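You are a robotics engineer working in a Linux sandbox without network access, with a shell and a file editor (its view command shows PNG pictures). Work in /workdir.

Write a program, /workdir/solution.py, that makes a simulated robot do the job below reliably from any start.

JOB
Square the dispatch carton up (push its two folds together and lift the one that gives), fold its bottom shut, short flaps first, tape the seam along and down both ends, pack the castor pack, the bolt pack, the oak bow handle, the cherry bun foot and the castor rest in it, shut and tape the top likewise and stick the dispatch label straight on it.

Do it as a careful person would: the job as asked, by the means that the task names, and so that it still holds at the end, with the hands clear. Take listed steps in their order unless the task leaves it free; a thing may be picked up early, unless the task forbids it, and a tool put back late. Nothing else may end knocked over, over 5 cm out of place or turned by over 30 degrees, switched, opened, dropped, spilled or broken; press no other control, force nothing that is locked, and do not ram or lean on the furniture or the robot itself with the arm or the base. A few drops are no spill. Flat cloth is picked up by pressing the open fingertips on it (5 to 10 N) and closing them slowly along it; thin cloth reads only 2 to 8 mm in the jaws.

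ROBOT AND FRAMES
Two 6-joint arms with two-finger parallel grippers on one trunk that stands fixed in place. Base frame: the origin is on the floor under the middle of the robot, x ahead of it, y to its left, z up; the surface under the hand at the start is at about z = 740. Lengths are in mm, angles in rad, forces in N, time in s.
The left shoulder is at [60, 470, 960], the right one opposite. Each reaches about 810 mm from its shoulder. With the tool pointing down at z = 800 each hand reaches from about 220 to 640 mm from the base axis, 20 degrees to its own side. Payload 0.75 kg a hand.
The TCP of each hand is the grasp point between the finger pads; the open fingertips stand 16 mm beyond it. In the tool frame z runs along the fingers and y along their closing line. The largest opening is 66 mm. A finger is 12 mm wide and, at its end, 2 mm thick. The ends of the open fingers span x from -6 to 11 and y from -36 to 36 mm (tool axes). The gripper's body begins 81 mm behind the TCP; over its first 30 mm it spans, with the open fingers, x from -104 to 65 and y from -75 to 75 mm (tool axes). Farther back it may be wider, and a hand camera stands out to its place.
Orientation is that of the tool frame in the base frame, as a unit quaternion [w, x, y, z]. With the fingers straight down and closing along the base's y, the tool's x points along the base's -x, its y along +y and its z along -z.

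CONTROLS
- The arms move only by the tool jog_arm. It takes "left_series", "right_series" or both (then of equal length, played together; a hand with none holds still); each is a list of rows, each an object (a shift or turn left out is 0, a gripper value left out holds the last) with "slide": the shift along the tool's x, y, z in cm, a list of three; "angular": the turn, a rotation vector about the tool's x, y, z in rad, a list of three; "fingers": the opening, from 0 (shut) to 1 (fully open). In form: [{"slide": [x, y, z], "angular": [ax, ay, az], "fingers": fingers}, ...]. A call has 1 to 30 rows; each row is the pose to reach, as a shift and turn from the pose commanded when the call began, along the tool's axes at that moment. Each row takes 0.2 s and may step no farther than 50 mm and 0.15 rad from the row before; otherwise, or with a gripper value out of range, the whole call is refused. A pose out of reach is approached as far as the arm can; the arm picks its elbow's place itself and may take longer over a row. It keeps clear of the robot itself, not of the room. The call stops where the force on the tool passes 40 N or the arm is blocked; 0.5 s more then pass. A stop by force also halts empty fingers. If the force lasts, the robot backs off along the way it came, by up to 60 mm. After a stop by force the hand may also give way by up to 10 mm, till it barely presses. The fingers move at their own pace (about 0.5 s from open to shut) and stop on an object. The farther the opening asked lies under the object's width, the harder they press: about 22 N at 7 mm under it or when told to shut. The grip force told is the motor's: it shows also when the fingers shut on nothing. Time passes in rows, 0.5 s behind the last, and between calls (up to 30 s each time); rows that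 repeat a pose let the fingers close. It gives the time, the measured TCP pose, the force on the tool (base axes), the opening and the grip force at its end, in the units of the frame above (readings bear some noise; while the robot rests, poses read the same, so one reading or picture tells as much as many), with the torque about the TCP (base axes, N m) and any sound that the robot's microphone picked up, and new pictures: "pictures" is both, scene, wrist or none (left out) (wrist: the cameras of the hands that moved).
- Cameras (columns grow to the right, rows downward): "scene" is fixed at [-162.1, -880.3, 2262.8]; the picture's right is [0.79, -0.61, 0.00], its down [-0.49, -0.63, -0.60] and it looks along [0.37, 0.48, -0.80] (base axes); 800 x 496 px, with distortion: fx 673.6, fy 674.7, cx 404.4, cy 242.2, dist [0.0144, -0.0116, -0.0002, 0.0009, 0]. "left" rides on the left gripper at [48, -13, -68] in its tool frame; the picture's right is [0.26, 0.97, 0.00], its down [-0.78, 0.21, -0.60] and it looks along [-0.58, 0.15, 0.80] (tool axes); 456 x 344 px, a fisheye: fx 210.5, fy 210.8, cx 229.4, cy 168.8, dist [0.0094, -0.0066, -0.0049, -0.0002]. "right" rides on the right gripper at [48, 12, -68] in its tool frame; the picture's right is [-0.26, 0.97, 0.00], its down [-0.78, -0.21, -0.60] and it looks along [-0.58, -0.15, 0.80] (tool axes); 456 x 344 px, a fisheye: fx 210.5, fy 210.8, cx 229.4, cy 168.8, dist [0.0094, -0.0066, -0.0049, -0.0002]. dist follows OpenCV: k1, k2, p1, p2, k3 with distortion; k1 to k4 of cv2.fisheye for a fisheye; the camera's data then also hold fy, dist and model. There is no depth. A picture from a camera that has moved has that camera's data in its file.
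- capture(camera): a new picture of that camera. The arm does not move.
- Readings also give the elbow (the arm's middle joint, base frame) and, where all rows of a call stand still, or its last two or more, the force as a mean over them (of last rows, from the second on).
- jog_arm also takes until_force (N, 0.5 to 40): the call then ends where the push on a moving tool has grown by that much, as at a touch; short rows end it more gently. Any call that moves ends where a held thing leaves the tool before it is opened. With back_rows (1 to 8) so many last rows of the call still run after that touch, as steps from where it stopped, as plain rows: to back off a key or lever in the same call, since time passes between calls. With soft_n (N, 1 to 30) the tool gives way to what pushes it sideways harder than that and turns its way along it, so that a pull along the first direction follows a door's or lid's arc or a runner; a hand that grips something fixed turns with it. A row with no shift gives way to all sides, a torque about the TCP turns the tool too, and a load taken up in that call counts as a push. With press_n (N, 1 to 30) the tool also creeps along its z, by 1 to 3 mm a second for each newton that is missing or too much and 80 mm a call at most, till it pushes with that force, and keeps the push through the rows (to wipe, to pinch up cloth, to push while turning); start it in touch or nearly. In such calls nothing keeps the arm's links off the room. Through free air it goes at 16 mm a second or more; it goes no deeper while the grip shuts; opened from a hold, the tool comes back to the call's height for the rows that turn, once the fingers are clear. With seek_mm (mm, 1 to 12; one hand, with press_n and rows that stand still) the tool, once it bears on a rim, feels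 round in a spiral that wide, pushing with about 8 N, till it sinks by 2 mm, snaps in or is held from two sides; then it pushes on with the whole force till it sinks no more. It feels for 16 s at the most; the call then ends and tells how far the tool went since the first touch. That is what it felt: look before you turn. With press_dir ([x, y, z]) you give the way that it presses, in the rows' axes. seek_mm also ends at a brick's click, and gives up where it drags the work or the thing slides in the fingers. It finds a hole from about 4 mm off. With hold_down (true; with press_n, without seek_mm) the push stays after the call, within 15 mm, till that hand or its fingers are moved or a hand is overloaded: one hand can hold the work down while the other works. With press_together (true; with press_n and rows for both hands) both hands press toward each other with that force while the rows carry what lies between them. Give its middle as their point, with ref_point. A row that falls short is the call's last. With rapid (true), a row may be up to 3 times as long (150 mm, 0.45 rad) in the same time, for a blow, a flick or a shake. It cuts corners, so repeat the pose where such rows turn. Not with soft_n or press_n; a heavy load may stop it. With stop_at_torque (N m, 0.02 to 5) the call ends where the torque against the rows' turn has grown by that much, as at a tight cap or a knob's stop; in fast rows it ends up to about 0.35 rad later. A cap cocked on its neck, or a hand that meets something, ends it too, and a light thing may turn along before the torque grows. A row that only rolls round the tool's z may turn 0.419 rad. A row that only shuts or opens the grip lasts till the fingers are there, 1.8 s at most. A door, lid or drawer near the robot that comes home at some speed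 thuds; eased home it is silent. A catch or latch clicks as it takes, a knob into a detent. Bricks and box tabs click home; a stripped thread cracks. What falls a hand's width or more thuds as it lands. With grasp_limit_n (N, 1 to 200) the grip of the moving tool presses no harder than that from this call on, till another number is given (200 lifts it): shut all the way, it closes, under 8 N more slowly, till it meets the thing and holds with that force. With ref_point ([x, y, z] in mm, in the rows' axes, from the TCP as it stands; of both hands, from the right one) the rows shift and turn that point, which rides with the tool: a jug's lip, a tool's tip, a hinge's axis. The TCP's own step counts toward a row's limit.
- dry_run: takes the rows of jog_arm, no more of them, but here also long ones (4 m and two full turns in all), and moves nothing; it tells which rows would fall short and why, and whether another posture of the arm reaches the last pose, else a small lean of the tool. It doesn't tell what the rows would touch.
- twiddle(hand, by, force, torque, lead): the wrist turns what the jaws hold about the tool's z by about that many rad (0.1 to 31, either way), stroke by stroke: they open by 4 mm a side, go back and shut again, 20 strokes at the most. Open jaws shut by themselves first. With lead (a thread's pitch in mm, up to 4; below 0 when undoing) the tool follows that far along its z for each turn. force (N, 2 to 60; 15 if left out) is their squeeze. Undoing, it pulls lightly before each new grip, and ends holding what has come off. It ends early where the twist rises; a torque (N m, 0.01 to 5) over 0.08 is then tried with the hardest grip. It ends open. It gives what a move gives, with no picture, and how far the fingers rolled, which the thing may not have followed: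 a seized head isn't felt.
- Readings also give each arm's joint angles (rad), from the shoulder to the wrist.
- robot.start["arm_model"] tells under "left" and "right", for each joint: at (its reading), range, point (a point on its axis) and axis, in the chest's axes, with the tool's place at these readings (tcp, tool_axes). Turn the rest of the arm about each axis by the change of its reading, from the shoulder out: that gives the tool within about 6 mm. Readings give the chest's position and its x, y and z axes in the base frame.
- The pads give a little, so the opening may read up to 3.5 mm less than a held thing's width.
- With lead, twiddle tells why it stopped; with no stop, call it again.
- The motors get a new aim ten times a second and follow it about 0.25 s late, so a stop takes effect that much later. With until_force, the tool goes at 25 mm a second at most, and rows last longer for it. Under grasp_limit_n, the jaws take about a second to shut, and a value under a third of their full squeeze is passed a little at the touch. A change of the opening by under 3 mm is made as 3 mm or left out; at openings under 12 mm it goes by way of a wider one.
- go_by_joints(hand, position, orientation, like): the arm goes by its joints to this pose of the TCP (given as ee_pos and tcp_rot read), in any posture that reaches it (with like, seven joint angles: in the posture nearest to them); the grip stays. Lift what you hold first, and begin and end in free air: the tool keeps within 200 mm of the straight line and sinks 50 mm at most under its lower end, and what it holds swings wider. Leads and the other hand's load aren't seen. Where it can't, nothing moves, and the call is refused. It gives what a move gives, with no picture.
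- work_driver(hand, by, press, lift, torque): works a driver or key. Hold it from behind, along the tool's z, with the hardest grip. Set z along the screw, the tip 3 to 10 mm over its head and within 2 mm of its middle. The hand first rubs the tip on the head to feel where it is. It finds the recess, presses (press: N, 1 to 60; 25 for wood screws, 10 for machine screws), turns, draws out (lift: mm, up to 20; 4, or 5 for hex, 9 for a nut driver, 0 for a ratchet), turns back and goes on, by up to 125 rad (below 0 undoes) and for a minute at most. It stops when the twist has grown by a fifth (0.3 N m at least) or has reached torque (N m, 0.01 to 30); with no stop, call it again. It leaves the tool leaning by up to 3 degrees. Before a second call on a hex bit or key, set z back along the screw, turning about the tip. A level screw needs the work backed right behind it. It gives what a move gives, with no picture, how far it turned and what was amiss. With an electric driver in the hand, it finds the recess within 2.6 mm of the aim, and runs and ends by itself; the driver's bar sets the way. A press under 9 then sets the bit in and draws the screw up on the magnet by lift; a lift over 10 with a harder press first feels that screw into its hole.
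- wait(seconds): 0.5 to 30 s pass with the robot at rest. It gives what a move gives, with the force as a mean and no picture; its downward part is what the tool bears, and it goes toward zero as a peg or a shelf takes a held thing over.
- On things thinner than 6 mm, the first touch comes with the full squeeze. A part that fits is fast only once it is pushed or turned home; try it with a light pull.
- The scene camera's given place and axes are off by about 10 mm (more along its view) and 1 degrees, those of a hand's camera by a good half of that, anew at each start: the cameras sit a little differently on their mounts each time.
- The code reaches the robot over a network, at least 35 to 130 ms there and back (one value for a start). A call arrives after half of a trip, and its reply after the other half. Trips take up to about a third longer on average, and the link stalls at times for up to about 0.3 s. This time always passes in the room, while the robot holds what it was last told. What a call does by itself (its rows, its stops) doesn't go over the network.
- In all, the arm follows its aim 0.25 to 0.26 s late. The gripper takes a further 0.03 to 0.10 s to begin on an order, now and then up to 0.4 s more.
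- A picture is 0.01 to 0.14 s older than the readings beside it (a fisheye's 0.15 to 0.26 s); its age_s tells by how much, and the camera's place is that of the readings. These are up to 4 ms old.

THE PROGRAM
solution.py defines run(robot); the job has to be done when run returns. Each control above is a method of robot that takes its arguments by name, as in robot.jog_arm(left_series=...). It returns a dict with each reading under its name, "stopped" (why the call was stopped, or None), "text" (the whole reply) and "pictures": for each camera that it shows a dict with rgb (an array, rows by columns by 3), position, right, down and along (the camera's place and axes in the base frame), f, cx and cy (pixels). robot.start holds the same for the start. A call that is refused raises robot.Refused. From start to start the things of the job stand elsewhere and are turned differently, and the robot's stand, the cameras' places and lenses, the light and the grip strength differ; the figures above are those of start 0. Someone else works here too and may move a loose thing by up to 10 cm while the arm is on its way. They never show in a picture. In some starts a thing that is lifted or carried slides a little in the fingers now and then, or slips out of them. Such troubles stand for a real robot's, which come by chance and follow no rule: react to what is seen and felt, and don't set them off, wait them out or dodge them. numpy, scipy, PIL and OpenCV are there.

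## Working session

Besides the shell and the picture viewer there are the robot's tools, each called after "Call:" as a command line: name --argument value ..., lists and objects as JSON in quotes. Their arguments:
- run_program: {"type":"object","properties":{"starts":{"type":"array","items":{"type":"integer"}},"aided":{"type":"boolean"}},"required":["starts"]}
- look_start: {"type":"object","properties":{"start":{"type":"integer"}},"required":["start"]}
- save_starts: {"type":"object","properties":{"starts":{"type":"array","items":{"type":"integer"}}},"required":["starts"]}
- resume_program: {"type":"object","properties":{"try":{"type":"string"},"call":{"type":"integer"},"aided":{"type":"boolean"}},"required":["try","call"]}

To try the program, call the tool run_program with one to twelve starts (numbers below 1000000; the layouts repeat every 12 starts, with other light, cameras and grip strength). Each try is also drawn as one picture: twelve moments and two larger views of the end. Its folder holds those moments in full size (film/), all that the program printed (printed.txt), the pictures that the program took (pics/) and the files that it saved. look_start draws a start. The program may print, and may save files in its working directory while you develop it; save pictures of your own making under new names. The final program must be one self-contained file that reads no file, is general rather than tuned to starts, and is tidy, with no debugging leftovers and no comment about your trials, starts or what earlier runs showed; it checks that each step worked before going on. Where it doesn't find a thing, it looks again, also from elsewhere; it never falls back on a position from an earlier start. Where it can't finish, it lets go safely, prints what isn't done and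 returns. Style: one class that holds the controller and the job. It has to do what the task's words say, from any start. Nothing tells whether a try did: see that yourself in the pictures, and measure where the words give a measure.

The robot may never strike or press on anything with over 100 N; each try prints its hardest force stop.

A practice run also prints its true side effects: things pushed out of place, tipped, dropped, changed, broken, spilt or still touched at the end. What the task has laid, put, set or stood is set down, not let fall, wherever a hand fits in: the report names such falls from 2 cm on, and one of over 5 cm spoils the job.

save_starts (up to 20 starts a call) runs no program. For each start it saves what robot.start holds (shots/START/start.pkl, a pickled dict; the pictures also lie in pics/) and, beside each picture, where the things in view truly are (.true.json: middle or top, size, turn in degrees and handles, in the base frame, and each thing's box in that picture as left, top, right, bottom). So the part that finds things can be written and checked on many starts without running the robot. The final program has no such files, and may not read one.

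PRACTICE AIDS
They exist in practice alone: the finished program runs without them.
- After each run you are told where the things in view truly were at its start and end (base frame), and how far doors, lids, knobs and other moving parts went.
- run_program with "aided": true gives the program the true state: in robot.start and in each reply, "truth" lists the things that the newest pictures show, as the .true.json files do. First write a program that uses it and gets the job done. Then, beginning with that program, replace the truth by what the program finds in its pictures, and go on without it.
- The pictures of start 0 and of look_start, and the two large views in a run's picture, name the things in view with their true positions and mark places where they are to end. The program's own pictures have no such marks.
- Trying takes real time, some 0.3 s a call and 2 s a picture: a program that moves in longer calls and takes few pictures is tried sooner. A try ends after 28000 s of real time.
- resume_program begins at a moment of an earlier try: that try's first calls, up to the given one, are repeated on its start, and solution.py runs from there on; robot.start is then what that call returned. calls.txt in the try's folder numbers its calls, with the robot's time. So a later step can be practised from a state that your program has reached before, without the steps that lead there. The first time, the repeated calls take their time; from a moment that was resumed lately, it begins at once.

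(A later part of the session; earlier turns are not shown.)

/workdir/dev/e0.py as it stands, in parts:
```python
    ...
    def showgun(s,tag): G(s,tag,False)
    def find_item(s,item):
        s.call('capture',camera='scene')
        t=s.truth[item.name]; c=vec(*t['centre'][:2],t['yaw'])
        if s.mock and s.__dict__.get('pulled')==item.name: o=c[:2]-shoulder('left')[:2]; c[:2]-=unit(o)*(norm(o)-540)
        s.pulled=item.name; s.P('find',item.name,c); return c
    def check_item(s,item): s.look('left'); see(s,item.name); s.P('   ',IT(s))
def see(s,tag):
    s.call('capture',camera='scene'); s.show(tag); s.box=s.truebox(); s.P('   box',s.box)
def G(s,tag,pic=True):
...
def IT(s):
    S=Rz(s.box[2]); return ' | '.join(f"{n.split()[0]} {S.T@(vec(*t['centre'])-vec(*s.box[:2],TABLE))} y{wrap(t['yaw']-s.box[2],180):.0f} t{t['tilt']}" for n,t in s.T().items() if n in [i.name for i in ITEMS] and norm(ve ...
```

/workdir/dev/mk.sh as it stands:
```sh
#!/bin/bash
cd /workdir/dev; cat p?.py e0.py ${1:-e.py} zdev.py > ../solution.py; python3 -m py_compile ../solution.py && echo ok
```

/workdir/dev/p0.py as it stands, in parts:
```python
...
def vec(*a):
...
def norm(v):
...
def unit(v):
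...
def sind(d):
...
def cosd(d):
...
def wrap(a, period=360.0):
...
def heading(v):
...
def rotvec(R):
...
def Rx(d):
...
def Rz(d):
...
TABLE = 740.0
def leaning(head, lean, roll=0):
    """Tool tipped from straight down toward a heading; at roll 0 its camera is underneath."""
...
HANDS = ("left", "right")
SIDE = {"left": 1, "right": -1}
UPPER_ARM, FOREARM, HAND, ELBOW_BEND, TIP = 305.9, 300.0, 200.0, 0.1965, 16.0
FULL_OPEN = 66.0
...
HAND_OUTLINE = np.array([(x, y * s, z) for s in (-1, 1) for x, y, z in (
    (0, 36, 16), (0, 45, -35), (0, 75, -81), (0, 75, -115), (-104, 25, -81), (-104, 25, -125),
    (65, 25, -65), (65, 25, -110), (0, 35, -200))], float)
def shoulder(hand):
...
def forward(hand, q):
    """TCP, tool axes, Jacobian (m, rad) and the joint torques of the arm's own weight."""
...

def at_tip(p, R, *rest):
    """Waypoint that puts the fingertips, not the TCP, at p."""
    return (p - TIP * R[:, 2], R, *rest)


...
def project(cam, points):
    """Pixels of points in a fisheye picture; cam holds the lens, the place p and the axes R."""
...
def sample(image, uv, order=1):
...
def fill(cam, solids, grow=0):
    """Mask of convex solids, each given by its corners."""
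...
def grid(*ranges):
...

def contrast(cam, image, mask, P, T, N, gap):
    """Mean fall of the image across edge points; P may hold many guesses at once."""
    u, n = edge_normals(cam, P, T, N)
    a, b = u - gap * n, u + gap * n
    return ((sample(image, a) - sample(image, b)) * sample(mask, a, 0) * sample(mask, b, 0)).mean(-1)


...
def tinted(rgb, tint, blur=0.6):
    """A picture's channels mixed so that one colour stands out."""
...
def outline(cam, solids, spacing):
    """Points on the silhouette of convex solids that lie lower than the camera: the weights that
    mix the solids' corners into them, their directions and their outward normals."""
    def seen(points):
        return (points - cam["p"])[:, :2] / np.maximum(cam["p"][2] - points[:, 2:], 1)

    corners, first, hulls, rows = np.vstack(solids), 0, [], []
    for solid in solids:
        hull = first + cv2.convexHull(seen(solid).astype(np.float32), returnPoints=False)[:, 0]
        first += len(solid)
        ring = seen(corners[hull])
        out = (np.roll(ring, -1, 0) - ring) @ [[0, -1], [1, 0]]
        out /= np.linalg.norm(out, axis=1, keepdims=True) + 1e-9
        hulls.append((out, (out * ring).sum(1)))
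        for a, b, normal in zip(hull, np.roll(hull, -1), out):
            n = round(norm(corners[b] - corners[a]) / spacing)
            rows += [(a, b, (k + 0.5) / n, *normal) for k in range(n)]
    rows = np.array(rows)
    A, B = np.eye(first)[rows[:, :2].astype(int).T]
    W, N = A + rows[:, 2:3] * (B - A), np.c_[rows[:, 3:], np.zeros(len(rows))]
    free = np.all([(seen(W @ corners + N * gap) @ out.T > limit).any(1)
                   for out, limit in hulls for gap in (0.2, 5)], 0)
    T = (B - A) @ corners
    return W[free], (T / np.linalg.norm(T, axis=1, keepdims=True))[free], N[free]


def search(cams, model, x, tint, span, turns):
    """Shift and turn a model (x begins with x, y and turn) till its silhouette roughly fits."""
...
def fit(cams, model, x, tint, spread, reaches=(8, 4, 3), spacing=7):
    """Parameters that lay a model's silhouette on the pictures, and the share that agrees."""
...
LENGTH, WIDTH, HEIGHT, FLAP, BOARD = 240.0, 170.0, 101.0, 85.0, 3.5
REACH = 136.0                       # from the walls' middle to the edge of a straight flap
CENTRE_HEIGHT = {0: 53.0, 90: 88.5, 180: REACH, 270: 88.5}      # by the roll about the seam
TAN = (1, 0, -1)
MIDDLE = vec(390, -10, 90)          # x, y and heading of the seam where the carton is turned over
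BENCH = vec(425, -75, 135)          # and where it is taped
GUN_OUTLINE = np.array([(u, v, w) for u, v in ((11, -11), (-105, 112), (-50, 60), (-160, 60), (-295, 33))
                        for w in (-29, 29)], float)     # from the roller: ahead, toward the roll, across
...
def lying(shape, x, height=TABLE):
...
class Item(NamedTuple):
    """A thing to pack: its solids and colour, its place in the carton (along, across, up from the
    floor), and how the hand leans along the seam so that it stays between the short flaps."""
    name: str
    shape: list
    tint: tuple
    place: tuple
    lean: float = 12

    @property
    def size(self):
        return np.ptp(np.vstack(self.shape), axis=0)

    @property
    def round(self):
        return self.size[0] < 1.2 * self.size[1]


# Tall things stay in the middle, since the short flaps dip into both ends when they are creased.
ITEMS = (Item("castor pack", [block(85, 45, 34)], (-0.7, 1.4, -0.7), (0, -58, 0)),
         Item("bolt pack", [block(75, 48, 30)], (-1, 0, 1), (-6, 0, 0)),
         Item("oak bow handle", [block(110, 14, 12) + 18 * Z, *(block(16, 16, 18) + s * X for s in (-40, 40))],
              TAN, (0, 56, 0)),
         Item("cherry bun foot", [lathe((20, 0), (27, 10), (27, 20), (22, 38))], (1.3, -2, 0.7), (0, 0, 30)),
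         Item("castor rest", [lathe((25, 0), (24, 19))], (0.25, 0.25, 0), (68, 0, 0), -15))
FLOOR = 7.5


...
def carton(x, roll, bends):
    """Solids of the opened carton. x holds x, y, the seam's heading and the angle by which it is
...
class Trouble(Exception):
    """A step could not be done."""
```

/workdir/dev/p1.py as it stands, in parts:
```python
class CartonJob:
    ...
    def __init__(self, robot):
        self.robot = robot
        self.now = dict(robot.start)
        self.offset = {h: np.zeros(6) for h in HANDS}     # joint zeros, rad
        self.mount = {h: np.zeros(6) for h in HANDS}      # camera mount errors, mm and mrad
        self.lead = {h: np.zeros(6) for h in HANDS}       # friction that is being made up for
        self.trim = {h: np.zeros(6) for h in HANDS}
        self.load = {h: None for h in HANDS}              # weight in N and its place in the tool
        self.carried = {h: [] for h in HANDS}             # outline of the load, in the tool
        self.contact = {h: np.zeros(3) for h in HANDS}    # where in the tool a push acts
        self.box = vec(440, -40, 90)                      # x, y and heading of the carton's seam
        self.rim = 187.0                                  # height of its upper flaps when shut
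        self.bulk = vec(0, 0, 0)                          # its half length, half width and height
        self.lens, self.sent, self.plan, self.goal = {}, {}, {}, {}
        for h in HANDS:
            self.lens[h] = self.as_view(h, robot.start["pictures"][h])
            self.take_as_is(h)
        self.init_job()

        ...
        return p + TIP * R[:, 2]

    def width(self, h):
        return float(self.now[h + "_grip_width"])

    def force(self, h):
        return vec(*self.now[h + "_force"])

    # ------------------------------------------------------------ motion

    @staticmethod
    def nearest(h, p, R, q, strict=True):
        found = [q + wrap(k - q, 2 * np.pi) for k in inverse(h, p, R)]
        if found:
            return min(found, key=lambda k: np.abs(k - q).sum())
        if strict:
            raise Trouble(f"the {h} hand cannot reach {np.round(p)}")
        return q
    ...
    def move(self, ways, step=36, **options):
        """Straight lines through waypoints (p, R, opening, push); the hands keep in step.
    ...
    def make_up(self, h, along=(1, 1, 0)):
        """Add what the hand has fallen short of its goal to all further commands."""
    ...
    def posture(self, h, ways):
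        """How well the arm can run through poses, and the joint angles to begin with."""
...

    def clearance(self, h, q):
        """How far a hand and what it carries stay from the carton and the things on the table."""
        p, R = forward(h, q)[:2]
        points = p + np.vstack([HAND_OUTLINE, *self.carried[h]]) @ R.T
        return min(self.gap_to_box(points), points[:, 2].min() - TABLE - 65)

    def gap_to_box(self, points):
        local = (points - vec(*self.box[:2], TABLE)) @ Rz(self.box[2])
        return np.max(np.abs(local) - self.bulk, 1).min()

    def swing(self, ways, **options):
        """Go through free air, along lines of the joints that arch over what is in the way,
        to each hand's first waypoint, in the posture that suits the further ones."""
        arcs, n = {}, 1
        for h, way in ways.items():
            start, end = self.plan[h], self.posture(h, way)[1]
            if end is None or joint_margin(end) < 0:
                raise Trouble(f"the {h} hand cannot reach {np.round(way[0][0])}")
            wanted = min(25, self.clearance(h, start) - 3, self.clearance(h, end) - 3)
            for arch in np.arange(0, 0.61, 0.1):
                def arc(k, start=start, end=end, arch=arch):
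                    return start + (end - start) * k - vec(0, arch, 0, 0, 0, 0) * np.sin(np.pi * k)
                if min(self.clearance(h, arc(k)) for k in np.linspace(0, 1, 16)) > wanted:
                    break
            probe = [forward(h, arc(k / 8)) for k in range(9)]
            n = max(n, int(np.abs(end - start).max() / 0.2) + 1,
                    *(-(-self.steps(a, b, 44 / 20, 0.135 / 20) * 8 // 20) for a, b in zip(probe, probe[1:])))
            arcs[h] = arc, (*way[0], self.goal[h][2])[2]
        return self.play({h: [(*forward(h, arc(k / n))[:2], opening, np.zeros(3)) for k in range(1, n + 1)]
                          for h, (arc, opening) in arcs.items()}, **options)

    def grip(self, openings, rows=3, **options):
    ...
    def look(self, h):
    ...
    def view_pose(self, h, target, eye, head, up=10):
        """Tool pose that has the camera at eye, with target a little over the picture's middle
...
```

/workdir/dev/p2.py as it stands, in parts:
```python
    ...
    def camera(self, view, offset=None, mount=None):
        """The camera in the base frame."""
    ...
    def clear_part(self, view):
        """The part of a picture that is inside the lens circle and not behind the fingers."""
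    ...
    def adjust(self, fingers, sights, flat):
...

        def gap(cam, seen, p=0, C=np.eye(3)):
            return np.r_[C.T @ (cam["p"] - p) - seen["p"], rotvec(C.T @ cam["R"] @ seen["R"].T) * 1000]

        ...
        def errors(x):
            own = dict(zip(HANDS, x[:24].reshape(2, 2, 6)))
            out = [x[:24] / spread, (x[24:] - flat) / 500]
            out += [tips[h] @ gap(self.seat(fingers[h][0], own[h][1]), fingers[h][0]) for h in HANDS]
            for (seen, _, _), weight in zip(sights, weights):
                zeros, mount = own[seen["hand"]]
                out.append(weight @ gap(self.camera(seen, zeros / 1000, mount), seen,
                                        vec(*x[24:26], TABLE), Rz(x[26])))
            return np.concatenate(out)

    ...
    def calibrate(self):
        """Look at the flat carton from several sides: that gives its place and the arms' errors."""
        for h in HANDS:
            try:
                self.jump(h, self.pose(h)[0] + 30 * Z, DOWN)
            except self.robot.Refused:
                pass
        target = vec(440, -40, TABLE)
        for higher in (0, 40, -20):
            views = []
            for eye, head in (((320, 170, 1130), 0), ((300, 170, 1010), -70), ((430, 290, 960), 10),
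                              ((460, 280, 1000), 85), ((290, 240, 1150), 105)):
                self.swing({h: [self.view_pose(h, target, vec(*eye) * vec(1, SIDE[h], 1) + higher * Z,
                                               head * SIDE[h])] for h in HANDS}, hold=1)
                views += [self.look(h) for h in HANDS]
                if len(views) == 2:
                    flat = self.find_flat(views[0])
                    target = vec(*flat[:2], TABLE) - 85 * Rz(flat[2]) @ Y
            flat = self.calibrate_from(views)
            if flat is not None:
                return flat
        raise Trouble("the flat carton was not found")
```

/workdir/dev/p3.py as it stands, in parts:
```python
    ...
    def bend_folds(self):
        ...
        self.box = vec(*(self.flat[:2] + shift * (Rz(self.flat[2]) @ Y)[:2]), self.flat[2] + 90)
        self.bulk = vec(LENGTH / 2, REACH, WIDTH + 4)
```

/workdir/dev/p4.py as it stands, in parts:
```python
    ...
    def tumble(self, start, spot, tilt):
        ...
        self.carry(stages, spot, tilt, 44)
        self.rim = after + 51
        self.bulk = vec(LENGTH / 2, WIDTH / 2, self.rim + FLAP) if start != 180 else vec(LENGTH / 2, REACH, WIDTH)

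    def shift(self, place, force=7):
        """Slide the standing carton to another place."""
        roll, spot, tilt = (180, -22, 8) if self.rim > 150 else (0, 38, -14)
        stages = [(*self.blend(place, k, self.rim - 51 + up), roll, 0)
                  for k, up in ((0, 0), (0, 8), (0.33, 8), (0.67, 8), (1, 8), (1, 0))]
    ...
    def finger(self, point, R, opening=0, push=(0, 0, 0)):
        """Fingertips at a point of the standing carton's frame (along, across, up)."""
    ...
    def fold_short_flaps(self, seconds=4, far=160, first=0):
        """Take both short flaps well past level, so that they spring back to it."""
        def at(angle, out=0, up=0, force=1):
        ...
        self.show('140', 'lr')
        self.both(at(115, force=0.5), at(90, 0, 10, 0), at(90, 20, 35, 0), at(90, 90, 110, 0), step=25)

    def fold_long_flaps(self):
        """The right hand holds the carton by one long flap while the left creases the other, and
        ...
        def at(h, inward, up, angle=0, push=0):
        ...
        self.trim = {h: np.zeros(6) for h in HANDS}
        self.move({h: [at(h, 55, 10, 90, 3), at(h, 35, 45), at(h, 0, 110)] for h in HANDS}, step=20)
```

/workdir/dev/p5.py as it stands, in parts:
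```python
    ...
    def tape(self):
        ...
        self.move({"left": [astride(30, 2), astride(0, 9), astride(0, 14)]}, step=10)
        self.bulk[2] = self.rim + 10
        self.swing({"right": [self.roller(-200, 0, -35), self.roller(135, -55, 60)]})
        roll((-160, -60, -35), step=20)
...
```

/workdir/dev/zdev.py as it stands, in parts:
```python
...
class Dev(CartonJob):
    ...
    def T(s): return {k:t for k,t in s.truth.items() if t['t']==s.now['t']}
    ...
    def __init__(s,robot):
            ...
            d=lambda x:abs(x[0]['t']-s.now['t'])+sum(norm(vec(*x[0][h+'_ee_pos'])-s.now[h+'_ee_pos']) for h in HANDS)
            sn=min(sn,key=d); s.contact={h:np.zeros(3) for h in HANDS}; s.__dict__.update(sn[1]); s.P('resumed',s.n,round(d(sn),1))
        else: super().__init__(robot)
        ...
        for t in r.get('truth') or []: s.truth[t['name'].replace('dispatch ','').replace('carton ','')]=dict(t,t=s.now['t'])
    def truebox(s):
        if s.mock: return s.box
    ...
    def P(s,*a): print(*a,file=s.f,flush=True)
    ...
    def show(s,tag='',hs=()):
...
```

```bash
cd /workdir && python3 - <<'E'
s=open('dev/p0.py').read()
s=s.replace('''def at_tip(p, R''','''def gap(points, place, bulk):
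    """How far points stay from a block on the table: half length, half width and height."""
    return np.max(np.abs((points - vec(*place[:2], TABLE)) @ Rz(place[2])) - bulk, 1).min()


def at_tip(p, R''')
s=s.replace("for gap in (0.2, 5)","for step in (0.2, 5)").replace("N * gap) @ out.T","N * step) @ out.T")
s=s.replace("def contrast(cam, image, mask, P, T, N, gap):","def contrast(cam, image, mask, P, T, N, step):").replace("u - gap * n, u + gap * n","u - step * n, u + step * n")
open('dev/p0.py','w').write(s)
s=open('dev/p1.py').read()
s=s.replace('''        return min(self.gap_to_box(points), points[:, 2].min() - TABLE - 65)

    def gap_to_box(self, points):
        local = (points - vec(*self.box[:2], TABLE)) @ Rz(self.box[2])
        return np.max(np.abs(local) - self.bulk, 1).min()
''','''        return min(gap(points, self.box, self.bulk), points[:, 2].min() - TABLE - 65)
''')
s=s.replace('''        self.rim = 187.0                                  # height of its upper flaps when shut
        self.bulk = vec(0, 0, 0)                          # its half length, half width and height
''','''        self.rack = 0.0                                   # by how much it is out of square
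        self.roll = None                                  # about the seam; 0 is upright, None flat
        self.bends = np.zeros((2, 2))                     # bottom and top: short and long flaps
        self.spots = {}                                   # where the items were last seen
''')
s=s.replace('''    # ------------------------------------------------------------ motion
''','''    @property
    def rim(self):
        """Height of the standing carton's upper flaps when they are shut."""
        return CENTRE_HEIGHT[self.roll] + 51

    @property
    def solids(self):
        return carton(np.r_[self.box, self.rack], self.roll, self.bends)

    @property
    def bulk(self):
        """Half length, half width and height of the room that the carton takes."""
        if self.roll is None:
            return np.zeros(3)
        return np.abs((np.vstack(self.solids) - vec(*self.box[:2], TABLE)) @ Rz(self.box[2])).max(0)

    # ------------------------------------------------------------ motion
''')
s=s.replace('''    def clearance(self, h, q):
        """How far a hand and what it carries stay from the carton and the things on the table."""
        p, R = forward(h, q)[:2]
        points = p + np.vstack([HAND_OUTLINE, *self.carried[h]]) @ R.T
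        return min(gap(points, self.box, self.bulk), points[:, 2].min() - TABLE - 65)
''','''    def clearance(self, h, postures):
        """How far a hand and what it carries stay from the carton and the things on the table."""
        shape = np.vstack([HAND_OUTLINE, *self.carried[h]])
        points = np.vstack([p + shape @ R.T for p, R, _, _ in (forward(h, q) for q in postures)])
        return min(gap(points, self.box, self.bulk), points[:, 2].min() - TABLE - 65)
''')
s=s.replace("min(25, self.clearance(h, start) - 3, self.clearance(h, end) - 3)","min(25, self.clearance(h, (start, end)) - 3)")
s=s.replace("if min(self.clearance(h, arc(k)) for k in np.linspace(0, 1, 16)) > wanted:","if self.clearance(h, map(arc, np.linspace(0, 1, 16))) > wanted:")
open('dev/p1.py','w').write(s)

s=open('dev/p2.py').read()
s=s.replace("def gap(cam, seen","def miss(cam, seen").replace("@ gap(self","@ miss(self")
a=s.index("            for eye, head in (((320"); b=s.index("                views += [self.look")
s=s[:a]+'''            for pair in zip(VIEWS, VIEWS[::-1]):
                self.swing({h: [self.view_pose(h, target, vec(x, y * SIDE[h], z + higher), head * SIDE[h])]
                            for h, (x, y, z, head) in zip(HANDS, pair)}, hold=1)
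'''+s[b:]
s=s.replace("for higher in (0, 40, -20)","for higher in (0, 25, -20)")
s+='''
    # ------------------------------------------------------------ looking

    def sight(self, h):
        view = self.look(h)
        return dict(self.camera(view), mask=self.clear_part(view))

    def peek(self, target, eyes, up=15):
        """Pictures of a target from each hand's eye point, with the hand turned as suits its arm."""
        def pose(h):
            poses = [self.view_pose(h, target, eyes[h], head, up) for head in range(-135, 136, 15)]
            return max(poses, key=lambda pose: self.posture(h, [pose])[0] - 0.1 * pose[1][2, 2] + min(
                0, gap(pose[0] + HAND_OUTLINE @ pose[1].T, self.box, self.bulk) - 40) / 50)

        self.swing({h: [(*pose(h), self.goal[h][2] if len(self.carried[h]) else FULL_OPEN)] for h in eyes}, hold=1)
        return [self.sight(h) for h in eyes]

    def fit_box(self, cams, far=True):
        """Bring what is known of the carton's pose into line with pictures; tells how well it fits."""
        def model(x):
            return carton(x, self.roll, self.bends)

        best = (np.r_[self.box, self.rack], 0)
        for span, turn in ((30, 8), (120, 32))[:1 + far]:
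            x = np.r_[self.box, self.rack]
            x = search(cams, model, x, TAN, span, np.linspace(-turn, turn, 9))
            x = search(cams, model, x, TAN, 18, (-4, -2, 0, 2, 4))
            loose = 0.1 if self.bends[0, 1] > 80 else 10
            best = max(best, fit(cams, model, x, TAN, vec(30, 30, 10, loose)), key=lambda b: b[1])
            if best[1] > 0.7:
                break
        self.showfit(cams, model, best)
        if best[1] > 0.5:
            self.box, self.rack = best[0][:3], best[0][3]
        return best[1] > 0.5

    def find_box(self, hands=HANDS):
        for back, side, high in ((70, 200, 170), (20, 260, 120), (120, 240, 200)):
            top = vec(*self.box[:2], TABLE + self.bulk[2])
            eyes = {h: top + vec(-back, side * SIDE[h], high) for h in hands}
            if self.fit_box(self.peek(top - self.bulk[2] / 2 * Z, eyes)):
                return
        raise Trouble("the carton is not where and how it should be")
'''
open('dev/p2.py','w').write(s)
s=open('dev/p0.py').read()
s=s.replace('''TAN = (1, 0, -1)
''','''TAN = (1, 0, -1)
VIEWS = ((320, 170, 1130, 0), (300, 170, 1010, -70), (350, 90, 1040, -45), (500, 220, 1030, -10),
         (430, 290, 960, 10), (460, 280, 1000, 85), (290, 240, 1150, 105))     # eye and heading
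''')
open('dev/p0.py','w').write(s)

s=open('dev/p3.py').read()
s=s.replace("        self.bulk = vec(LENGTH / 2, REACH, WIDTH + 4)\n","        self.roll = 90\n")
open('dev/p3.py','w').write(s)
s=open('dev/p4.py').read()
s=s.replace('''        self.rim = after + 51
        self.bulk = vec(LENGTH / 2, WIDTH / 2, self.rim + FLAP) if start != 180 else vec(LENGTH / 2, REACH, WIDTH)
''','''        self.roll = (start + 90) % 360
''')
s=s.replace("roll, spot, tilt = (180, -22, 8) if self.rim > 150 else (0, 38, -14)","spot, tilt = (-22, 8) if self.roll else (38, -14)").replace("self.rim - 51 + up), roll, 0)","CENTRE_HEIGHT[self.roll] + up), self.roll, 0)")
s=s.replace('''at(90, 90, 110, 0), step=25)
''','''at(90, 90, 110, 0), step=25)
        self.bends[int(not self.roll), 0] = 89
''')
s=s.replace('''at(h, 0, 110)] for h in HANDS}, step=20)
''','''at(h, 0, 110)] for h in HANDS}, step=20)
        self.bends[int(not self.roll), 1] = 52
''')
open('dev/p4.py','w').write(s)
s=open('dev/p5.py').read()
s=s.replace("        self.bulk[2] = self.rim + 10\n","        self.bends[int(not self.roll)] = 90\n")
open('dev/p5.py','w').write(s)
s=open('dev/e0.py').read()
a=s.index("    def find_item"); b=s.index("def see(s,tag)")
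s=s[:a]+'''    def showfit(s,cams,model,best):
        if s.mock: return
        s.P('   fit',s.n,best[0],'q%.2f'%best[1],'err',best[0][:3]-s.truebox() if 'carton' in s.T() and any(k+' wall' in s.T() for k in('left','right','back')) else None,*[fit([c],model,best[0],TAN,vec(30,30,10,.1))[0][:3]-best[0][:3] for c in cams if len(cams)>1])
'''+s[b:]
s=s.replace("s.show(tag); s.box=s.truebox(); s.P('   box',s.box)","s.show(tag)")
open('dev/e0.py','w').write(s)
s=open('dev/zdev.py').read()
s=s.replace("s.__dict__.update(sn[1]);","s.rack=0.; s.spots={}; s.__dict__.update({k:v for k,v in sn[1].items() if k not in('rim','bulk')});")
s=s.replace('''    def truebox(s):''','''    def fit_box(s,*a,**k): return True if s.mock else super().fit_box(*a,**k)
    def fit_item(s,cams,item,x,*a):
        if not s.mock:
            r=super().fit_item(cams,item,x,*a); t=s.T().get(item.name)
            if t and r[1]>.55: s.P('   item',s.n,item.name[:8],r[0],'q%.2f'%r[1],'err',r[0][:2]-t['centre'][:2],'%.1f'%wrap(r[0][2]-t['yaw'],180))
            return r
        t=s.truth[item.name]; return s.__dict__.get('pulled',{}).get(item.name,vec(*t['centre'][:2],t['yaw'])),1
    def pull_closer(s,item,spot,far):
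        super().pull_closer(item,spot,far); s.__dict__.setdefault('pulled',{})[item.name]=spot+np.r_[unit(shoulder('left')[:2]-spot[:2])*far,0]
    def width(s,h): return max(30,super().width(h)) if s.mock and len(s.carried[h]) else super().width(h)
    def truebox(s):''')
open('dev/zdev.py','w').write(s)
E
cat > dev/p6.py <<'E'

    # ------------------------------------------------------------ packing

    def fit_item(self, cams, item, x, span):
        def model(x):
            return lying(item.shape, x)

        x = search(cams, model, x, item.tint, span, [0] if item.round else range(0, 180, 12))
        return fit(cams, model, x, item.tint, vec(20, 20, 0.1 if item.round else 20), (6, 3), 4)

    def survey(self, items):
        """Look over the table's left part till the first of these items is found."""
        spots, cams = grid(np.arange(200, 800, 8), np.arange(-150, 620, 8), [TABLE + 25]), []
        spots = spots[[gap(spot[None], self.box, self.bulk) > 15 for spot in spots]]
        self.spots = {}
        for target, eye in (((430, 330), (390, 330, 1100)), ((600, 260), (500, 260, 1080)),
                            ((350, 250), (330, 300, 1060)), ((480, 450), (420, 430, 1080)),
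                            ((620, 80), (500, 180, 1100)), ((250, 120), (280, 220, 1080))):
            cam, = self.peek(vec(*target, TABLE), {"left": vec(*eye)}, 18)
            cams.append(dict(cam, mask=cam["mask"] * ~fill(cam, self.solids, 5)))
            if len(cams) < 2:
                continue
            for item in items:
                score = np.max([sample(tinted(c["rgb"], item.tint, 2) * c["mask"], project(c, spots))
                                for c in cams], 0)
                found = [(None, 0.66 - 0.03 * len(cams))]
                while len(found) < 12 and score.max() > 35:
                    peak = spots[score.argmax()]
                    score[np.linalg.norm(spots - peak, axis=1) < 45] = 0
                    found.append(self.fit_item(cams, item, np.r_[peak[:2], 0], item.size[0] / 2))
                self.spots[item.name] = max(found, key=lambda f: f[1])[0]
            if self.spots[items[0].name] is not None:
                return
        raise Trouble(f"the {items[0].name} was not found")

    def best_grasp(self, item, spot):
        """How good the best grasp of an item is, its two poses above and round the item, and where
        the middle of the item's underside then lies in the tool."""
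        high = 10 + min(12, item.size[2] / 3)
        others = [(self.spots[other.name], other.size * (0.5, 0.5, 1)) for other in ITEMS
                  if other is not item and self.spots.get(other.name) is not None]
        options = []
        for head in spot[2] + np.arange(0, 360, 20 if item.round else 180):
            for side in (0,) if item.round else (0, -12, 12):
                R = Rz(head) @ Rx(side) @ leaning(0, item.lean)
                p = vec(*spot[:2], TABLE + high) - 6 * R[:, 2]
                ways, hand = [(p - 75 * R[:, 2], R), (p, R)], p + HAND_OUTLINE @ R.T
                room = min([20, gap(hand, self.box, self.bulk), *(gap(hand, *other) for other in others)])
                merit = self.posture("left", ways)[0]
                options.append((merit - abs(side) / 200 + (room - 20) / 100, merit > 0.03, ways))
        _, possible, ways = max(options, key=lambda option: option[0] + option[1])
        return possible, ways, 6 * Z - high * leaning(0, item.lean)[2]

    def pull_closer(self, item, spot, far):
        """Bring an item from the edge of the reach to where the hand can take it from above: a pack
        that lies crosswise is raked by its far edge, anything else is gripped."""
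        h, out = "left", heading(spot[:2] - shoulder("left")[:2])
        askew = 0 if item.round else wrap(spot[2] - out, 180)
        rake = item.size[1] > 30 and abs(askew) > 50
        turn = wrap(askew + 90, 180) if rake else askew - np.clip(askew, -30, 30) * (item.size[1] < 30)
        ahead, back = Rz(out + turn) @ X, -far * Rz(out) @ X
        tip = vec(*spot[:2], TABLE + 12) + rake * (ahead * (item.size[1] / 2 + 4) + (item.size[2] - 12) * Z)
        for lean in range(12, 41, 2):
            R = Rz(out + turn) @ Rx(-min(10, lean - 12) * sind(turn)) @ leaning(0, lean)
            if self.posture(h, [at_tip(tip + 45 * Z, R), at_tip(tip, R)])[0] > 0.05:
                break
        self.P('pull', item.name, rake, lean, turn, far)
        opening, push = (36, -4 * Z) if rake else (FULL_OPEN, None)
        self.swing({h: [at_tip(tip + 90 * Z - 25 * ahead, R, opening), at_tip(tip, R), at_tip(tip + back, R)]})
        self.move({h: [at_tip(tip + 45 * Z, R)]}, step=20)
        self.move({h: [at_tip(tip, R, opening, push)]}, step=12)
        if not rake:
            self.grip({h: 0}, 4)
        self.move({h: [at_tip(tip + back, R, None, push)]}, step=12)
        self.grip({h: opening})
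        self.move({h: [at_tip(tip + back + 90 * Z, R)]}, step=20)
        self.spots[item.name] = spot + back

    def pick(self, item):
        """Take an item; gives the middle of its underside in the tool, or None when that failed."""
        h, spot = "left", self.spots[item.name]
        for _ in range(4):
            possible, ways, sole = self.best_grasp(item, spot)
            if not possible:
                home = unit(shoulder(h) * (1, 1, 0) - spot * (1, 1, 0))
                far = next((far for far in range(10, 200, 10) if self.best_grasp(item, spot + far * home)[0]), 150)
                self.pull_closer(item, spot, far + 15)
                spot = self.spots[item.name]
                continue
            self.swing({h: [(*ways[0], FULL_OPEN), ways[1]]}, hold=1)
            before = spot
            spot, share = self.fit_item([self.sight(h)], item, spot, 36)
            if share < 0.45:
                return None
            if norm(spot[:2] - before[:2]) < 15:
                break
        possible, (above, (p, R)), sole = self.best_grasp(item, spot)
        if not possible or norm(rotvec(R @ self.goal[h][1].T)) > 1:
            self.spots[item.name] = spot
            return None
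        self.move({h: [above, (p, R)]}, step=15)
        self.show('at', 'l')
        self.grip({h: 0}, 4)
        self.carried[h] = sole + grid([-55, 55], [-25, 25], [0])
        self.move({h: [(p + 60 * Z, R)]}, step=15)
        return sole if self.width(h) > 6 else None

    def stow(self, item, sole):
        """Set the held item down in the carton; tells whether it was still in the hand there."""
        h, (along, across, base), half = "left", item.place, item.size[1] / 2
        rail = vec(0, 0, -96) - sole
        tilt = min(range(36), key=lambda t: abs(norm(rail) * sind(t) + half * (1 - cosd(t)) - abs(across)))

        def way(k, up, opening=0):
            R = Rx(k * tilt * np.sign(across)) @ leaning(180, 12 + k * (item.lean - 12))
            bottom = vec(k * along, -(R @ rail)[1], FLOOR + base + half * sind(tilt) + up)
            return self.finger(bottom + R @ (TIP * Z - sole), R, opening)

        over = self.rim + FLAP + 20 - base
        p, R = self.goal[h][:2]
        home = shoulder(h)[:2] - p[:2]
        self.move({h: [(vec(*(p[:2] + unit(home) * max(0, norm(home) - 480)), way(0, over)[0][2]), R)]}, step=25)
        self.fit_box([self.sight("right")])
        self.swing({h: [way(0, over), way(1, 0)]})
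        self.look(h)
        self.move({h: [way(1, 95 - base)]}, step=15)
        self.show('rim', 'l')
        self.make_up(h)
        self.move({h: [way(1, 20), way(1, 2)]}, step=10)
        self.show('down', 'l'); self.P('   ', tilt, IT(self))
        held = self.width(h) > 6
        opening = min(FULL_OPEN, self.width(h) + 12)
        self.grip({h: opening})
        self.carried[h] = []
        self.move({h: [way(1, 50, opening), way(1, 95 - base, opening), way(0, over, opening)]}, step=15)
        self.trim[h] = np.zeros(6)
        self.look(h); self.show(item.name); self.P('   ', IT(self))
        return held

    def pack(self):
        for k, item in enumerate(ITEMS):
            for attempt in range(5):
                if attempt or self.spots.get(item.name) is None:
                    self.survey(ITEMS[k:])
                sole = self.pick(item)
                if sole is not None and self.stow(item, sole):
                    break
                self.carried["left"] = []
            else:
                raise Trouble(f"the {item.name} could not be packed")
            self.spots[item.name] = None
E
python3 - <<'E'
s=open('/workdir/dev/e0.py').read()
s=s.replace("    S=Rz(s.box[2]); return ' | '.join(f\"{n.split()[0]} {S.T@(vec(*t['centre'])-vec(*s.box[:2],TABLE))} y{wrap(t['yaw']-s.box[2],180):.0f}","    try: b=s.truebox()\n    except Exception: return 'no box'\n    S=Rz(b[2]); return ' | '.join(f\"{n.split()[-1][0]+n[0]} {(S.T@(vec(*t['centre'])-vec(*b[:2],TABLE))).round().astype(int).tolist()} y{wrap(t['yaw']-b[2],180):.0f}")
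open('/workdir/dev/e0.py','w').write(s)
E
cat > dev/e.py <<'E'
def exp(s):
    s.roll=0; s.bends=np.array([[90.,90],[0,0]])
    s.find_box()
    s.pack()
E
sh dev/mk.sh && python3 dev/mock.py runs/057_start6 165 && cat /tmp/mock/log.txt | grep -E 'mock|pull ' | awk '{print $NF}' | tr '\n' ' '; grep '^pull' /tmp/mock/log.txt; head -8 /tmp/mock/log.txt
```

```text
ok
real 4 s, sim 481 s
m62 m26 m18 75 m21 m10 m6 m22 m22 m32 m20 m10 m10 m16 m53 m17 m30 m21 m21 m17 m25 m19 m19 m25 m35 m21 m24 m16 m16 m21 m39 m32 m32 m39 m37 m20 m15 m8 m8 m20 m54 m44 m44 m53 m48 m20 m25 m20 m20 m20 m48 m41 m41 m49 m37 m26 m18 m11 m11 m26 pull castor pack True 38 -1.7217519369036154 75
resumed 165 0.0
  mock 167 l:[53, 2, 92, -3, 65, -53] m61 r:[51, -1, 96, -2, 64, -56] m62
  mock 170 l:[25, 15, 78, -4, 100, -20] m26
  mock 172 l:[23, 42, 35, 1, 105, 8] m18
pull castor pack True 38 -1.7217519369036154 75
  mock 174 l:[19, 49, 56, 2, 37, -3] m21
  mock 175 l:[19, 60, 44, 2, 39, -3] m10
  mock 176 l:[19, 64, 44, 2, 34, -3] m6
```

Call:
resume_program --try "057_start6" --call 165 --aided true

```text
start 6: the program ran to its end; ended at 496 s after 84 calls; force stops 0; side effects: none; picture: runs/060_start6/film.png
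truly, at the start (base frame, mm): dispatch carton middle [490.0, 40.0, 742.0], turned -90.0 degrees; castor pack middle [709.0, 243.0, 757.0], turned -111.0 degrees; dispatch carton inside top [445.0, 40.0, 828.0], turned -90.0 degrees; bolt pack middle [554.0, 308.0, 755.0], turned 55.0 degrees; oak bow handle middle [440.0, 267.0, 755.0], turned -149.0 degrees; cherry bun foot middle [407.0, 397.0, 759.0], turned -148.0 degrees; castor rest middle [327.0, 278.0, 749.0], turned -41.0 degrees; dispatch label middle [575.0, -490.0, 815.0], turned -90.0 degrees; dispatch carton back bottom flap middle [396.0, -130.0, 752.0], turned to 0.0 degrees (shut 90.0, open 0.0); dispatch carton front bottom flap middle [396.0, 40.0, 742.0], turned to 0.0 degrees (shut 90.0, open 0.0); dispatch carton left bottom flap middle [400.0, 75.0, 749.0], turned to 0.0 degrees (shut 90.0, open 0.0); dispatch carton back wall middle [490.0, -130.0, 752.0], turned to 178.0 degrees (shut 90.0, open 0.0); dispatch carton left wall middle [490.0, 75.0, 749.0], turned to 2.0 degrees (shut 90.0, open 0.0); dispatch carton left top flap middle [580.0, 75.0, 749.0], turned to 0.0 degrees (shut 90.0, open 0.0); dispatch carton back top flap middle [584.0, -130.0, 752.0], turned to 0.0 degrees (shut 90.0, open 0.0); dispatch carton front top flap middle [584.0, 40.0, 742.0], turned to 0.0 degrees (shut 90.0, open 0.0)
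truly, at the end (base frame, mm): dispatch carton middle [494.0, -17.0, 792.0], turned -91.0 degrees; castor pack middle [466.0, -18.0, 764.0], turned 88.0 degrees; dispatch carton inside top [407.0, -15.0, 748.0], turned -91.0 degrees; bolt pack middle [406.0, -23.0, 761.0], turned 87.0 degrees; oak bow handle middle [350.0, -11.0, 762.0], turned -92.0 degrees; cherry bun foot middle [407.0, -10.0, 794.0], turned -117.0 degrees; castor rest middle [409.0, 48.0, 757.0], turned -91.0 degrees; dispatch label middle [575.0, -490.0, 815.0], turned -90.0 degrees; dispatch carton front top flap middle [493.0, -17.0, 886.0], turned to 0.6 degrees (shut 90.0, open 0.0); dispatch carton back top flap middle [321.0, -14.0, 886.0], turned to 1.1 degrees (shut 90.0, open 0.0); dispatch carton left top flap middle [409.0, 106.0, 882.0], turned to 0.0 degrees (shut 90.0, open 0.0); dispatch carton right top flap middle [405.0, -137.0, 882.0], turned to 0.1 degrees (shut 90.0, open 0.0); dispatch carton back wall middle [320.0, -14.0, 792.0], turned to 90.3 degrees (shut 90.0, open 0.0); dispatch carton left wall middle [409.0, 106.0, 792.0], turned to 89.7 degrees (shut 90.0, open 0.0); dispatch carton right wall middle [405.0, -137.0, 792.0], turned to 89.7 degrees (shut 90.0, open 0.0); dispatch carton front bottom flap middle [451.0, -16.0, 742.0], turned to 90.1 degrees (shut 90.0, open 0.0)
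truly, parts that move: dispatch carton back bottom flap turns from 90 (shut) to 0 (open) degrees: 0 at the start, 0 to 90.1 on the way, 90 at the end; dispatch carton front bottom flap turns from 90 (shut) to 0 (open) degrees: 0 at the start, 0 to 90.1 on the way, 90.1 at the end; dispatch carton left bottom flap turns from 90 (shut) to 0 (open) degrees: 0 at the start, 0 to 89.9 on the way, 89.8 at the end; dispatch carton back wall turns from 90 (shut) to 0 (open) degrees: 178 at the start, 90.3 to 178 on the way, 90.3 at the end; dispatch carton left wall turns from 90 (shut) to 0 (open) degrees: 2 at the start, 2 to 89.7 on the way, 89.7 at the end; dispatch carton left top flap turns from 90 (shut) to 0 (open) degrees: 0 at the start, 0 to 0 on the way, 0 at the end; dispatch carton back top flap turns from 90 (shut) to 0 (open) degrees: 0 at the start, 0 to 1.2 on the way, 1.1 at the end; dispatch carton front top flap turns from 90 (shut) to 0 (open) degrees: 0 at the start, 0 to 0.6 on the way, 0.6 at the end
```

```bash
cd /workdir && cat > dev/lg <<'E'
#!/bin/bash
d=${1:-$(/workdir/dev/L)}; sed 's/a=89\.. //; s/[a-z]*bo=90 //g; s/\[ */[/g; s/  */ /g; s/\. / /g; s/\.\]/]/g' $d/log.txt | cut -c1-260
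E
chmod +x dev/lg; dev/lg
```

```text
resumed 165 1.0
 fit 169 [394.2 -7.8 91.2 0.9] q0.76 err [-5.3 3.7 2.2] [-1.1 1.2 -0.9] [1.9 -1.7 -0.7]
 item 173 castor p [703.2 247.1 69.6] q0.91 err [-5.8 4.1] 0.6
 item 173 castor p [703.2 247.1 69.6] q0.91 err [-5.8 4.1] 0.6
 item 173 castor p [703.3 247.1 69.6] q0.89 err [-5.7 4.1] 0.6
 item 173 bolt pac [545.6 309.6 57.1] q0.79 err [-8.4 1.6] 2.1
 item 173 bolt pac [545.6 309.6 57.1] q0.83 err [-8.4 1.6] 2.1
 item 173 bolt pac [545.6 309.6 57.1] q0.79 err [-8.4 1.6] 2.1
 item 173 oak bow [429.8 266.8 31.7] q0.89 err [-10.2 -0.2] 0.7
 item 173 oak bow [429.8 266.9 31.7] q0.89 err [-10.2 -0.1] 0.7
 item 173 cherry b [392.4 397.9 -0 ] q0.75 err [-14.6 0.9] -32.0
 item 173 cherry b [392.4 397.9 -0 ] q0.75 err [-14.6 0.9] -32.0
 item 173 castor r [313.6 275.4 0 ] q0.75 err [-13.4 -2.6] 41.0
pull castor pack True 34 -1.269284884169167 75
 item 181 castor p [633.7 271.7 69.1] q1.00 err [-10.3 4.7] 1.1
[182] at t=379.4 C[486, -13, 792] y-91 t90 
 l p=[633.1 270.6 769.5] e=[1 -0.4 2.4] re=[0.2 -0.4 -0 ] F=[-4.5 1.9 0.9] g=65.6
 fit 186 [396.2 -9.6 90.5 -0.8] q0.90 err [-3.3 1.9 1.5]
[189] rim t=392.8 C[486, -13, 792] y-91 t90 
 l p=[438.9 -5.9 875.5] e=[0 2.1 -1.4] re=[0.1 0.1 0.4] F=[0.5 0 0.5] g=46.6
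[190] down t=395.5 C[486, -13, 792] y-91 t90 
 l p=[438.8 -8.5 783.1] e=[-0.1 -0.4 -0.8] re=[0.4 -0.1 0 ] F=[0.2 -0.3 0.5] g=46.6
 27 pc [-2, -52, 34] y1 t37
[193] castor pack t=400.9 C[486, -13, 792] y-91 t90 
 pc [-2, -55, 24] y-1 t0
 item 195 bolt pac [545.2 311.3 56.3] q0.92 err [-8.8 3.3] 1.3
[196] at t=406.5 C[486, -13, 792] y-91 t90 
 l p=[544.7 312.5 766.7] e=[-1.2 0.2 0.8] re=[0.1 -0 0.3] F=[0.4 0.8 0.8] g=66.0
 fit 200 [396 -9.6 90.4 -0.8] q0.86 err [-3.5 1.9 1.4]
[203] rim t=416.9 C[486, -13, 792] y-91 t90 
 l p=[395.6 -14.4 867.1] e=[-0.4 -0 -1.3] re=[0.2 0.2 0 ] F=[0.3 -1.1 -0.3] g=47.3
[204] down t=419.5 C[488, -14, 792] y-91 t90 
 l p=[394.3 -17 782.5] e=[-1.7 -2.7 7.1] re=[-0.3 0.1 -0.2] F=[-1.8 1.7 7.6] g=47.3
 0 pc [-2, -54, 24] y-1 t0 | pb [-8, 0, 35] y0 t0
[207] bolt pack t=424.7 C[490, -15, 792] y-91 t90 
 pc [-2, -60, 24] y-1 t0 | pb [-7, 2, 21] y0 t3
 item 209 oak bow [431.6 270 32.1] q0.75 err [-8.4 3 ] 1.1
[210] at t=430.3 C[490, -15, 792] y-91 t90 
 l p=[431.8 271.5 766.9] e=[-0.8 0.9 1 ] re=[0.2 0.4 0.1] F=[0.1 -0.5 1.2] g=66.0
 fit 214 [399.5 -11.1 90.3 -0.9] q0.86 err [-3.5 2.4 1.3]
[217] rim t=440.8 C[490, -15, 792] y-91 t90 
 l p=[355.2 -9.9 870.7] e=[-1.6 0.2 1.5] re=[0.1 -0 -0.2] F=[-1.3 2 -0.2] g=14.6
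[218] down t=443.4 C[490, -15, 792] y-91 t90 
 l p=[355.8 -8.7 779.8] e=[-1 1.4 3.6] re=[0.2 0.5 0.1] F=[-2.4 3.2 1.7] g=14.6
 27 pc [-2, -60, 24] y-1 t0 | pb [-8, 1, 21] y-2 t3 | ho [2, 46, 33] y0 t27
[221] oak bow handle t=448.7 C[494, -17, 792] y-91 t90 
 pc [-1, -59, 24] y-1 t0 | pb [-8, 1, 21] y-2 t3 | ho [4, 57, 22] y-1 t0
 item 223 cherry b [397.1 398.6 0 ] q1.00 err [-9.9 1.6] -32.0
[224] at t=454.3 C[494, -17, 792] y-91 t90 
 l p=[395.9 400.7 767.6] e=[-1.8 1 -0.3] re=[0.1 0.1 0.2] F=[-0.6 -0.1 1 ] g=65.6
 fit 228 [403.3 -13.1 90.2 -0.9] q0.91 err [-3.7 2.4 1.2]
[231] rim t=465.3 C[494, -17, 792] y-91 t90 
 l p=[402.5 -11.8 869.8] e=[-0.7 0.1 -0.6] re=[0.1 0 -0.1] F=[0.6 -0.5 -0.2] g=51.7
[232] down t=467.3 C[494, -17, 792] y-91 t90 
 l p=[402.7 -11.3 806.9] e=[-0.6 0.5 -0.5] re=[-0 0.2 0.3] F=[0.1 0.5 0 ] g=51.7
 0 pc [-1, -59, 24] y-1 t0 | pb [-8, 1, 21] y-2 t3 | ho [4, 57, 22] y-1 t0 | fc [1, -3, 63] y-27 t2
[235] cherry bun foot t=472.0 C[494, -17, 792] y-91 t90 
 pc [-1, -59, 24] y-1 t0 | pb [-8, 1, 21] y-2 t3 | ho [4, 57, 22] y-1 t0 | fc [5, 0, 54] y-26 t3
 item 237 castor r [315.8 280.8 0 ] q0.78 err [-11.2 2.8] 41.0
[238] at t=478.0 C[494, -17, 792] y-91 t90 
 l p=[316 282.5 761.5] e=[-1.1 2.8 -0.6] re=[0.5 -0.3 -0.3] F=[0.7 0.7 1.3] g=63.9
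 fit 242 [403.3 -13.2 90.2 -0.9] q0.93 err [-3.7 2.3 1.2]
[245] rim t=488.3 C[494, -17, 792] y-91 t90 
 l p=[402.9 54.4 866.4] e=[-0.2 1.2 1.8] re=[-0.2 -0.3 0.3] F=[-2.8 4.5 -0.2] g=47.6
[246] down t=491.0 C[494, -17, 792] y-91 t90 
 l p=[401.4 54.6 770.9] e=[-1.7 1.3 -0.7] re=[0.4 0.2 -0 ] F=[-1.6 1.7 0.5] g=47.6
 0 pc [-1, -59, 24] y-1 t0 | pb [-8, 1, 21] y-2 t3 | ho [4, 57, 22] y-1 t0 | fc [5, 0, 54] y-26 t3 | rc [64, -1, 21] y0 t0
[249] castor rest t=496.1 C[494, -17, 792] y-91 t90 
 pc [-1, -59, 24] y-1 t0 | pb [-8, 1, 21] y-2 t3 | ho [4, 57, 22] y-1 t0 | fc [5, 0, 54] y-26 t3 | rc [64, -1, 17] y0 t0
real 252 s, sim 496 s
```

```bash
cd /workdir
python3 - <<'E'
s=open('dev/p6.py').read()
s=s.replace("[way(1, 20), way(1, 2)]","[way(1, 20), way(1, -3)]").replace("        self.look(h)\n        self.move({h: [way(1, 95","        self.move({h: [way(1, 95").replace("self.look(h); self.show(item.name)","self.show(item.name)")
open('dev/p6.py','w').write(s)
s=open('dev/p0.py').read()
s=s.replace("(0, -58, 0)","(0, -60, 0)").replace("(-6, 0, 0)","(-6, 2, 0)")
open('dev/p0.py','w').write(s)
s=open('dev/zdev.py').read()
s=s.replace("if t and r[1]>.55:","if t and r[1]>.55 and len(cams)==1:")
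open('dev/zdev.py','w').write(s)
E
cat > dev/e.py <<'E'
def exp(s):
    s.find_box()
    s.fold_short_flaps(); s.find_box(); s.show('short'); s.P(IT(s))
    s.shift(BENCH); s.find_box(); s.show('bench'); s.P(IT(s))
    s.fold_long_flaps(); s.find_box(); s.show('long')
    for t,e in (((470,-340,760),(430,-330,1080)),((470,-340,760),(480,-420,1000)),((570,-490,815),(480,-480,1080)),((570,-490,815),(480,-490,950))):
        s.peek(vec(*t),{'right':vec(*e)})
    s.show('end')
E
sh dev/mk.sh && python3 dev/mock.py runs/060_start6 249 && cat /tmp/mock/log.txt | grep -E 'mock|pull ' | grep -oE 'm-?[0-9]+( |$)' | tr -d '\n'
```

```text
ok
real 1 s, sim 577 s
m55 m61m54 m56m29 m33m59 m61m49 m49m37 m27m31 m20m30 m21m35 m11m33 m10m43 m11m53 m55m35 m43m33 m48m48m33m33m32m31m30m28m53m60m61m57m54m52m50m35 m62m49 m53m23m26m33m48
```

Call:
resume_program --try "060_start6" --call 249 --aided true

```text
start 6: the program ran to its end; ended at 585 s after 48 calls; force stops 0; side effects: none; picture: runs/061_start6/film.png
truly, at the start (base frame, mm): dispatch carton middle [490.0, 40.0, 742.0], turned -90.0 degrees; castor pack middle [709.0, 243.0, 757.0], turned -111.0 degrees; dispatch carton inside top [445.0, 40.0, 828.0], turned -90.0 degrees; bolt pack middle [554.0, 308.0, 755.0], turned 55.0 degrees; oak bow handle middle [440.0, 267.0, 755.0], turned -149.0 degrees; cherry bun foot middle [407.0, 397.0, 759.0], turned -148.0 degrees; castor rest middle [327.0, 278.0, 749.0], turned -41.0 degrees; dispatch label middle [575.0, -490.0, 815.0], turned -90.0 degrees; dispatch carton back bottom flap middle [396.0, -130.0, 752.0], turned to 0.0 degrees (shut 90.0, open 0.0); dispatch carton front bottom flap middle [396.0, 40.0, 742.0], turned to 0.0 degrees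 (shut 90.0, open 0.0); dispatch carton left bottom flap middle [400.0, 75.0, 749.0], turned to 0.0 degrees (shut 90.0, open 0.0); dispatch carton back wall middle [490.0, -130.0, 752.0], turned to 178.0 degrees (shut 90.0, open 0.0); dispatch carton left wall middle [490.0, 75.0, 749.0], turned to 2.0 degrees (shut 90.0, open 0.0); dispatch carton left top flap middle [580.0, 75.0, 749.0], turned to 0.0 degrees (shut 90.0, open 0.0); dispatch carton back top flap middle [584.0, -130.0, 752.0], turned to 0.0 degrees (shut 90.0, open 0.0); dispatch carton front top flap middle [584.0, 40.0, 742.0], turned to 0.0 degrees (shut 90.0, open 0.0)
truly, at the end (base frame, mm): dispatch carton middle [488.0, -26.0, 792.0], turned -46.0 degrees; oak bow handle middle [382.0, -123.0, 762.0], turned -47.0 degrees; dispatch label middle [575.0, -490.0, 815.0], turned -90.0 degrees; label feeder middle [601.0, -490.0, 777.0], turned -90.0 degrees; red tape gun middle [500.0, -356.0, 769.0], turned -2.0 degrees; dispatch carton left top flap middle [371.0, -29.0, 841.0], turned to 87.7 degrees (shut 90.0, open 0.0); dispatch carton front top flap middle [463.0, -50.0, 869.0], turned to 53.3 degrees (shut 90.0, open 0.0); dispatch carton back top flap middle [387.0, -123.0, 870.0], turned to 51.1 degrees (shut 90.0, open 0.0); dispatch carton left wall middle [341.0, 2.0, 792.0], turned to 89.7 degrees (shut 90.0, open 0.0); dispatch carton right top flap middle [480.0, -143.0, 841.0], turned to 87.6 degrees (shut 90.0, open 0.0); dispatch carton back wall middle [363.0, -146.0, 792.0], turned to 90.3 degrees (shut 90.0, open 0.0); dispatch carton right wall middle [509.0, -175.0, 792.0], turned to 89.7 degrees (shut 90.0, open 0.0); dispatch carton right bottom flap middle [480.0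, -143.0, 745.0], turned to 89.7 degrees (shut 90.0, open 0.0)
truly, parts that move: dispatch carton back bottom flap turns from 90 (shut) to 0 (open) degrees: 0 at the start, 0 to 90.1 on the way, 90 at the end; dispatch carton front bottom flap turns from 90 (shut) to 0 (open) degrees: 0 at the start, 0 to 90.1 on the way, 90 at the end; dispatch carton left bottom flap turns from 90 (shut) to 0 (open) degrees: 0 at the start, 0 to 89.9 on the way, 89.7 at the end; dispatch carton back wall turns from 90 (shut) to 0 (open) degrees: 178 at the start, 90.3 to 178 on the way, 90.3 at the end; dispatch carton left wall turns from 90 (shut) to 0 (open) degrees: 2 at the start, 2 to 89.7 on the way, 89.7 at the end; dispatch carton left top flap turns from 90 (shut) to 0 (open) degrees: 0 at the start, 0 to 147.1 on the way, 87.7 at the end; dispatch carton back top flap turns from 90 (shut) to 0 (open) degrees: 0 at the start, -0.8 to 90.3 on the way, 51.1 at the end; dispatch carton front top flap turns from 90 (shut) to 0 (open) degrees: 0 at the start, 0 to 90.3 on the way, 53.3 at the end
```

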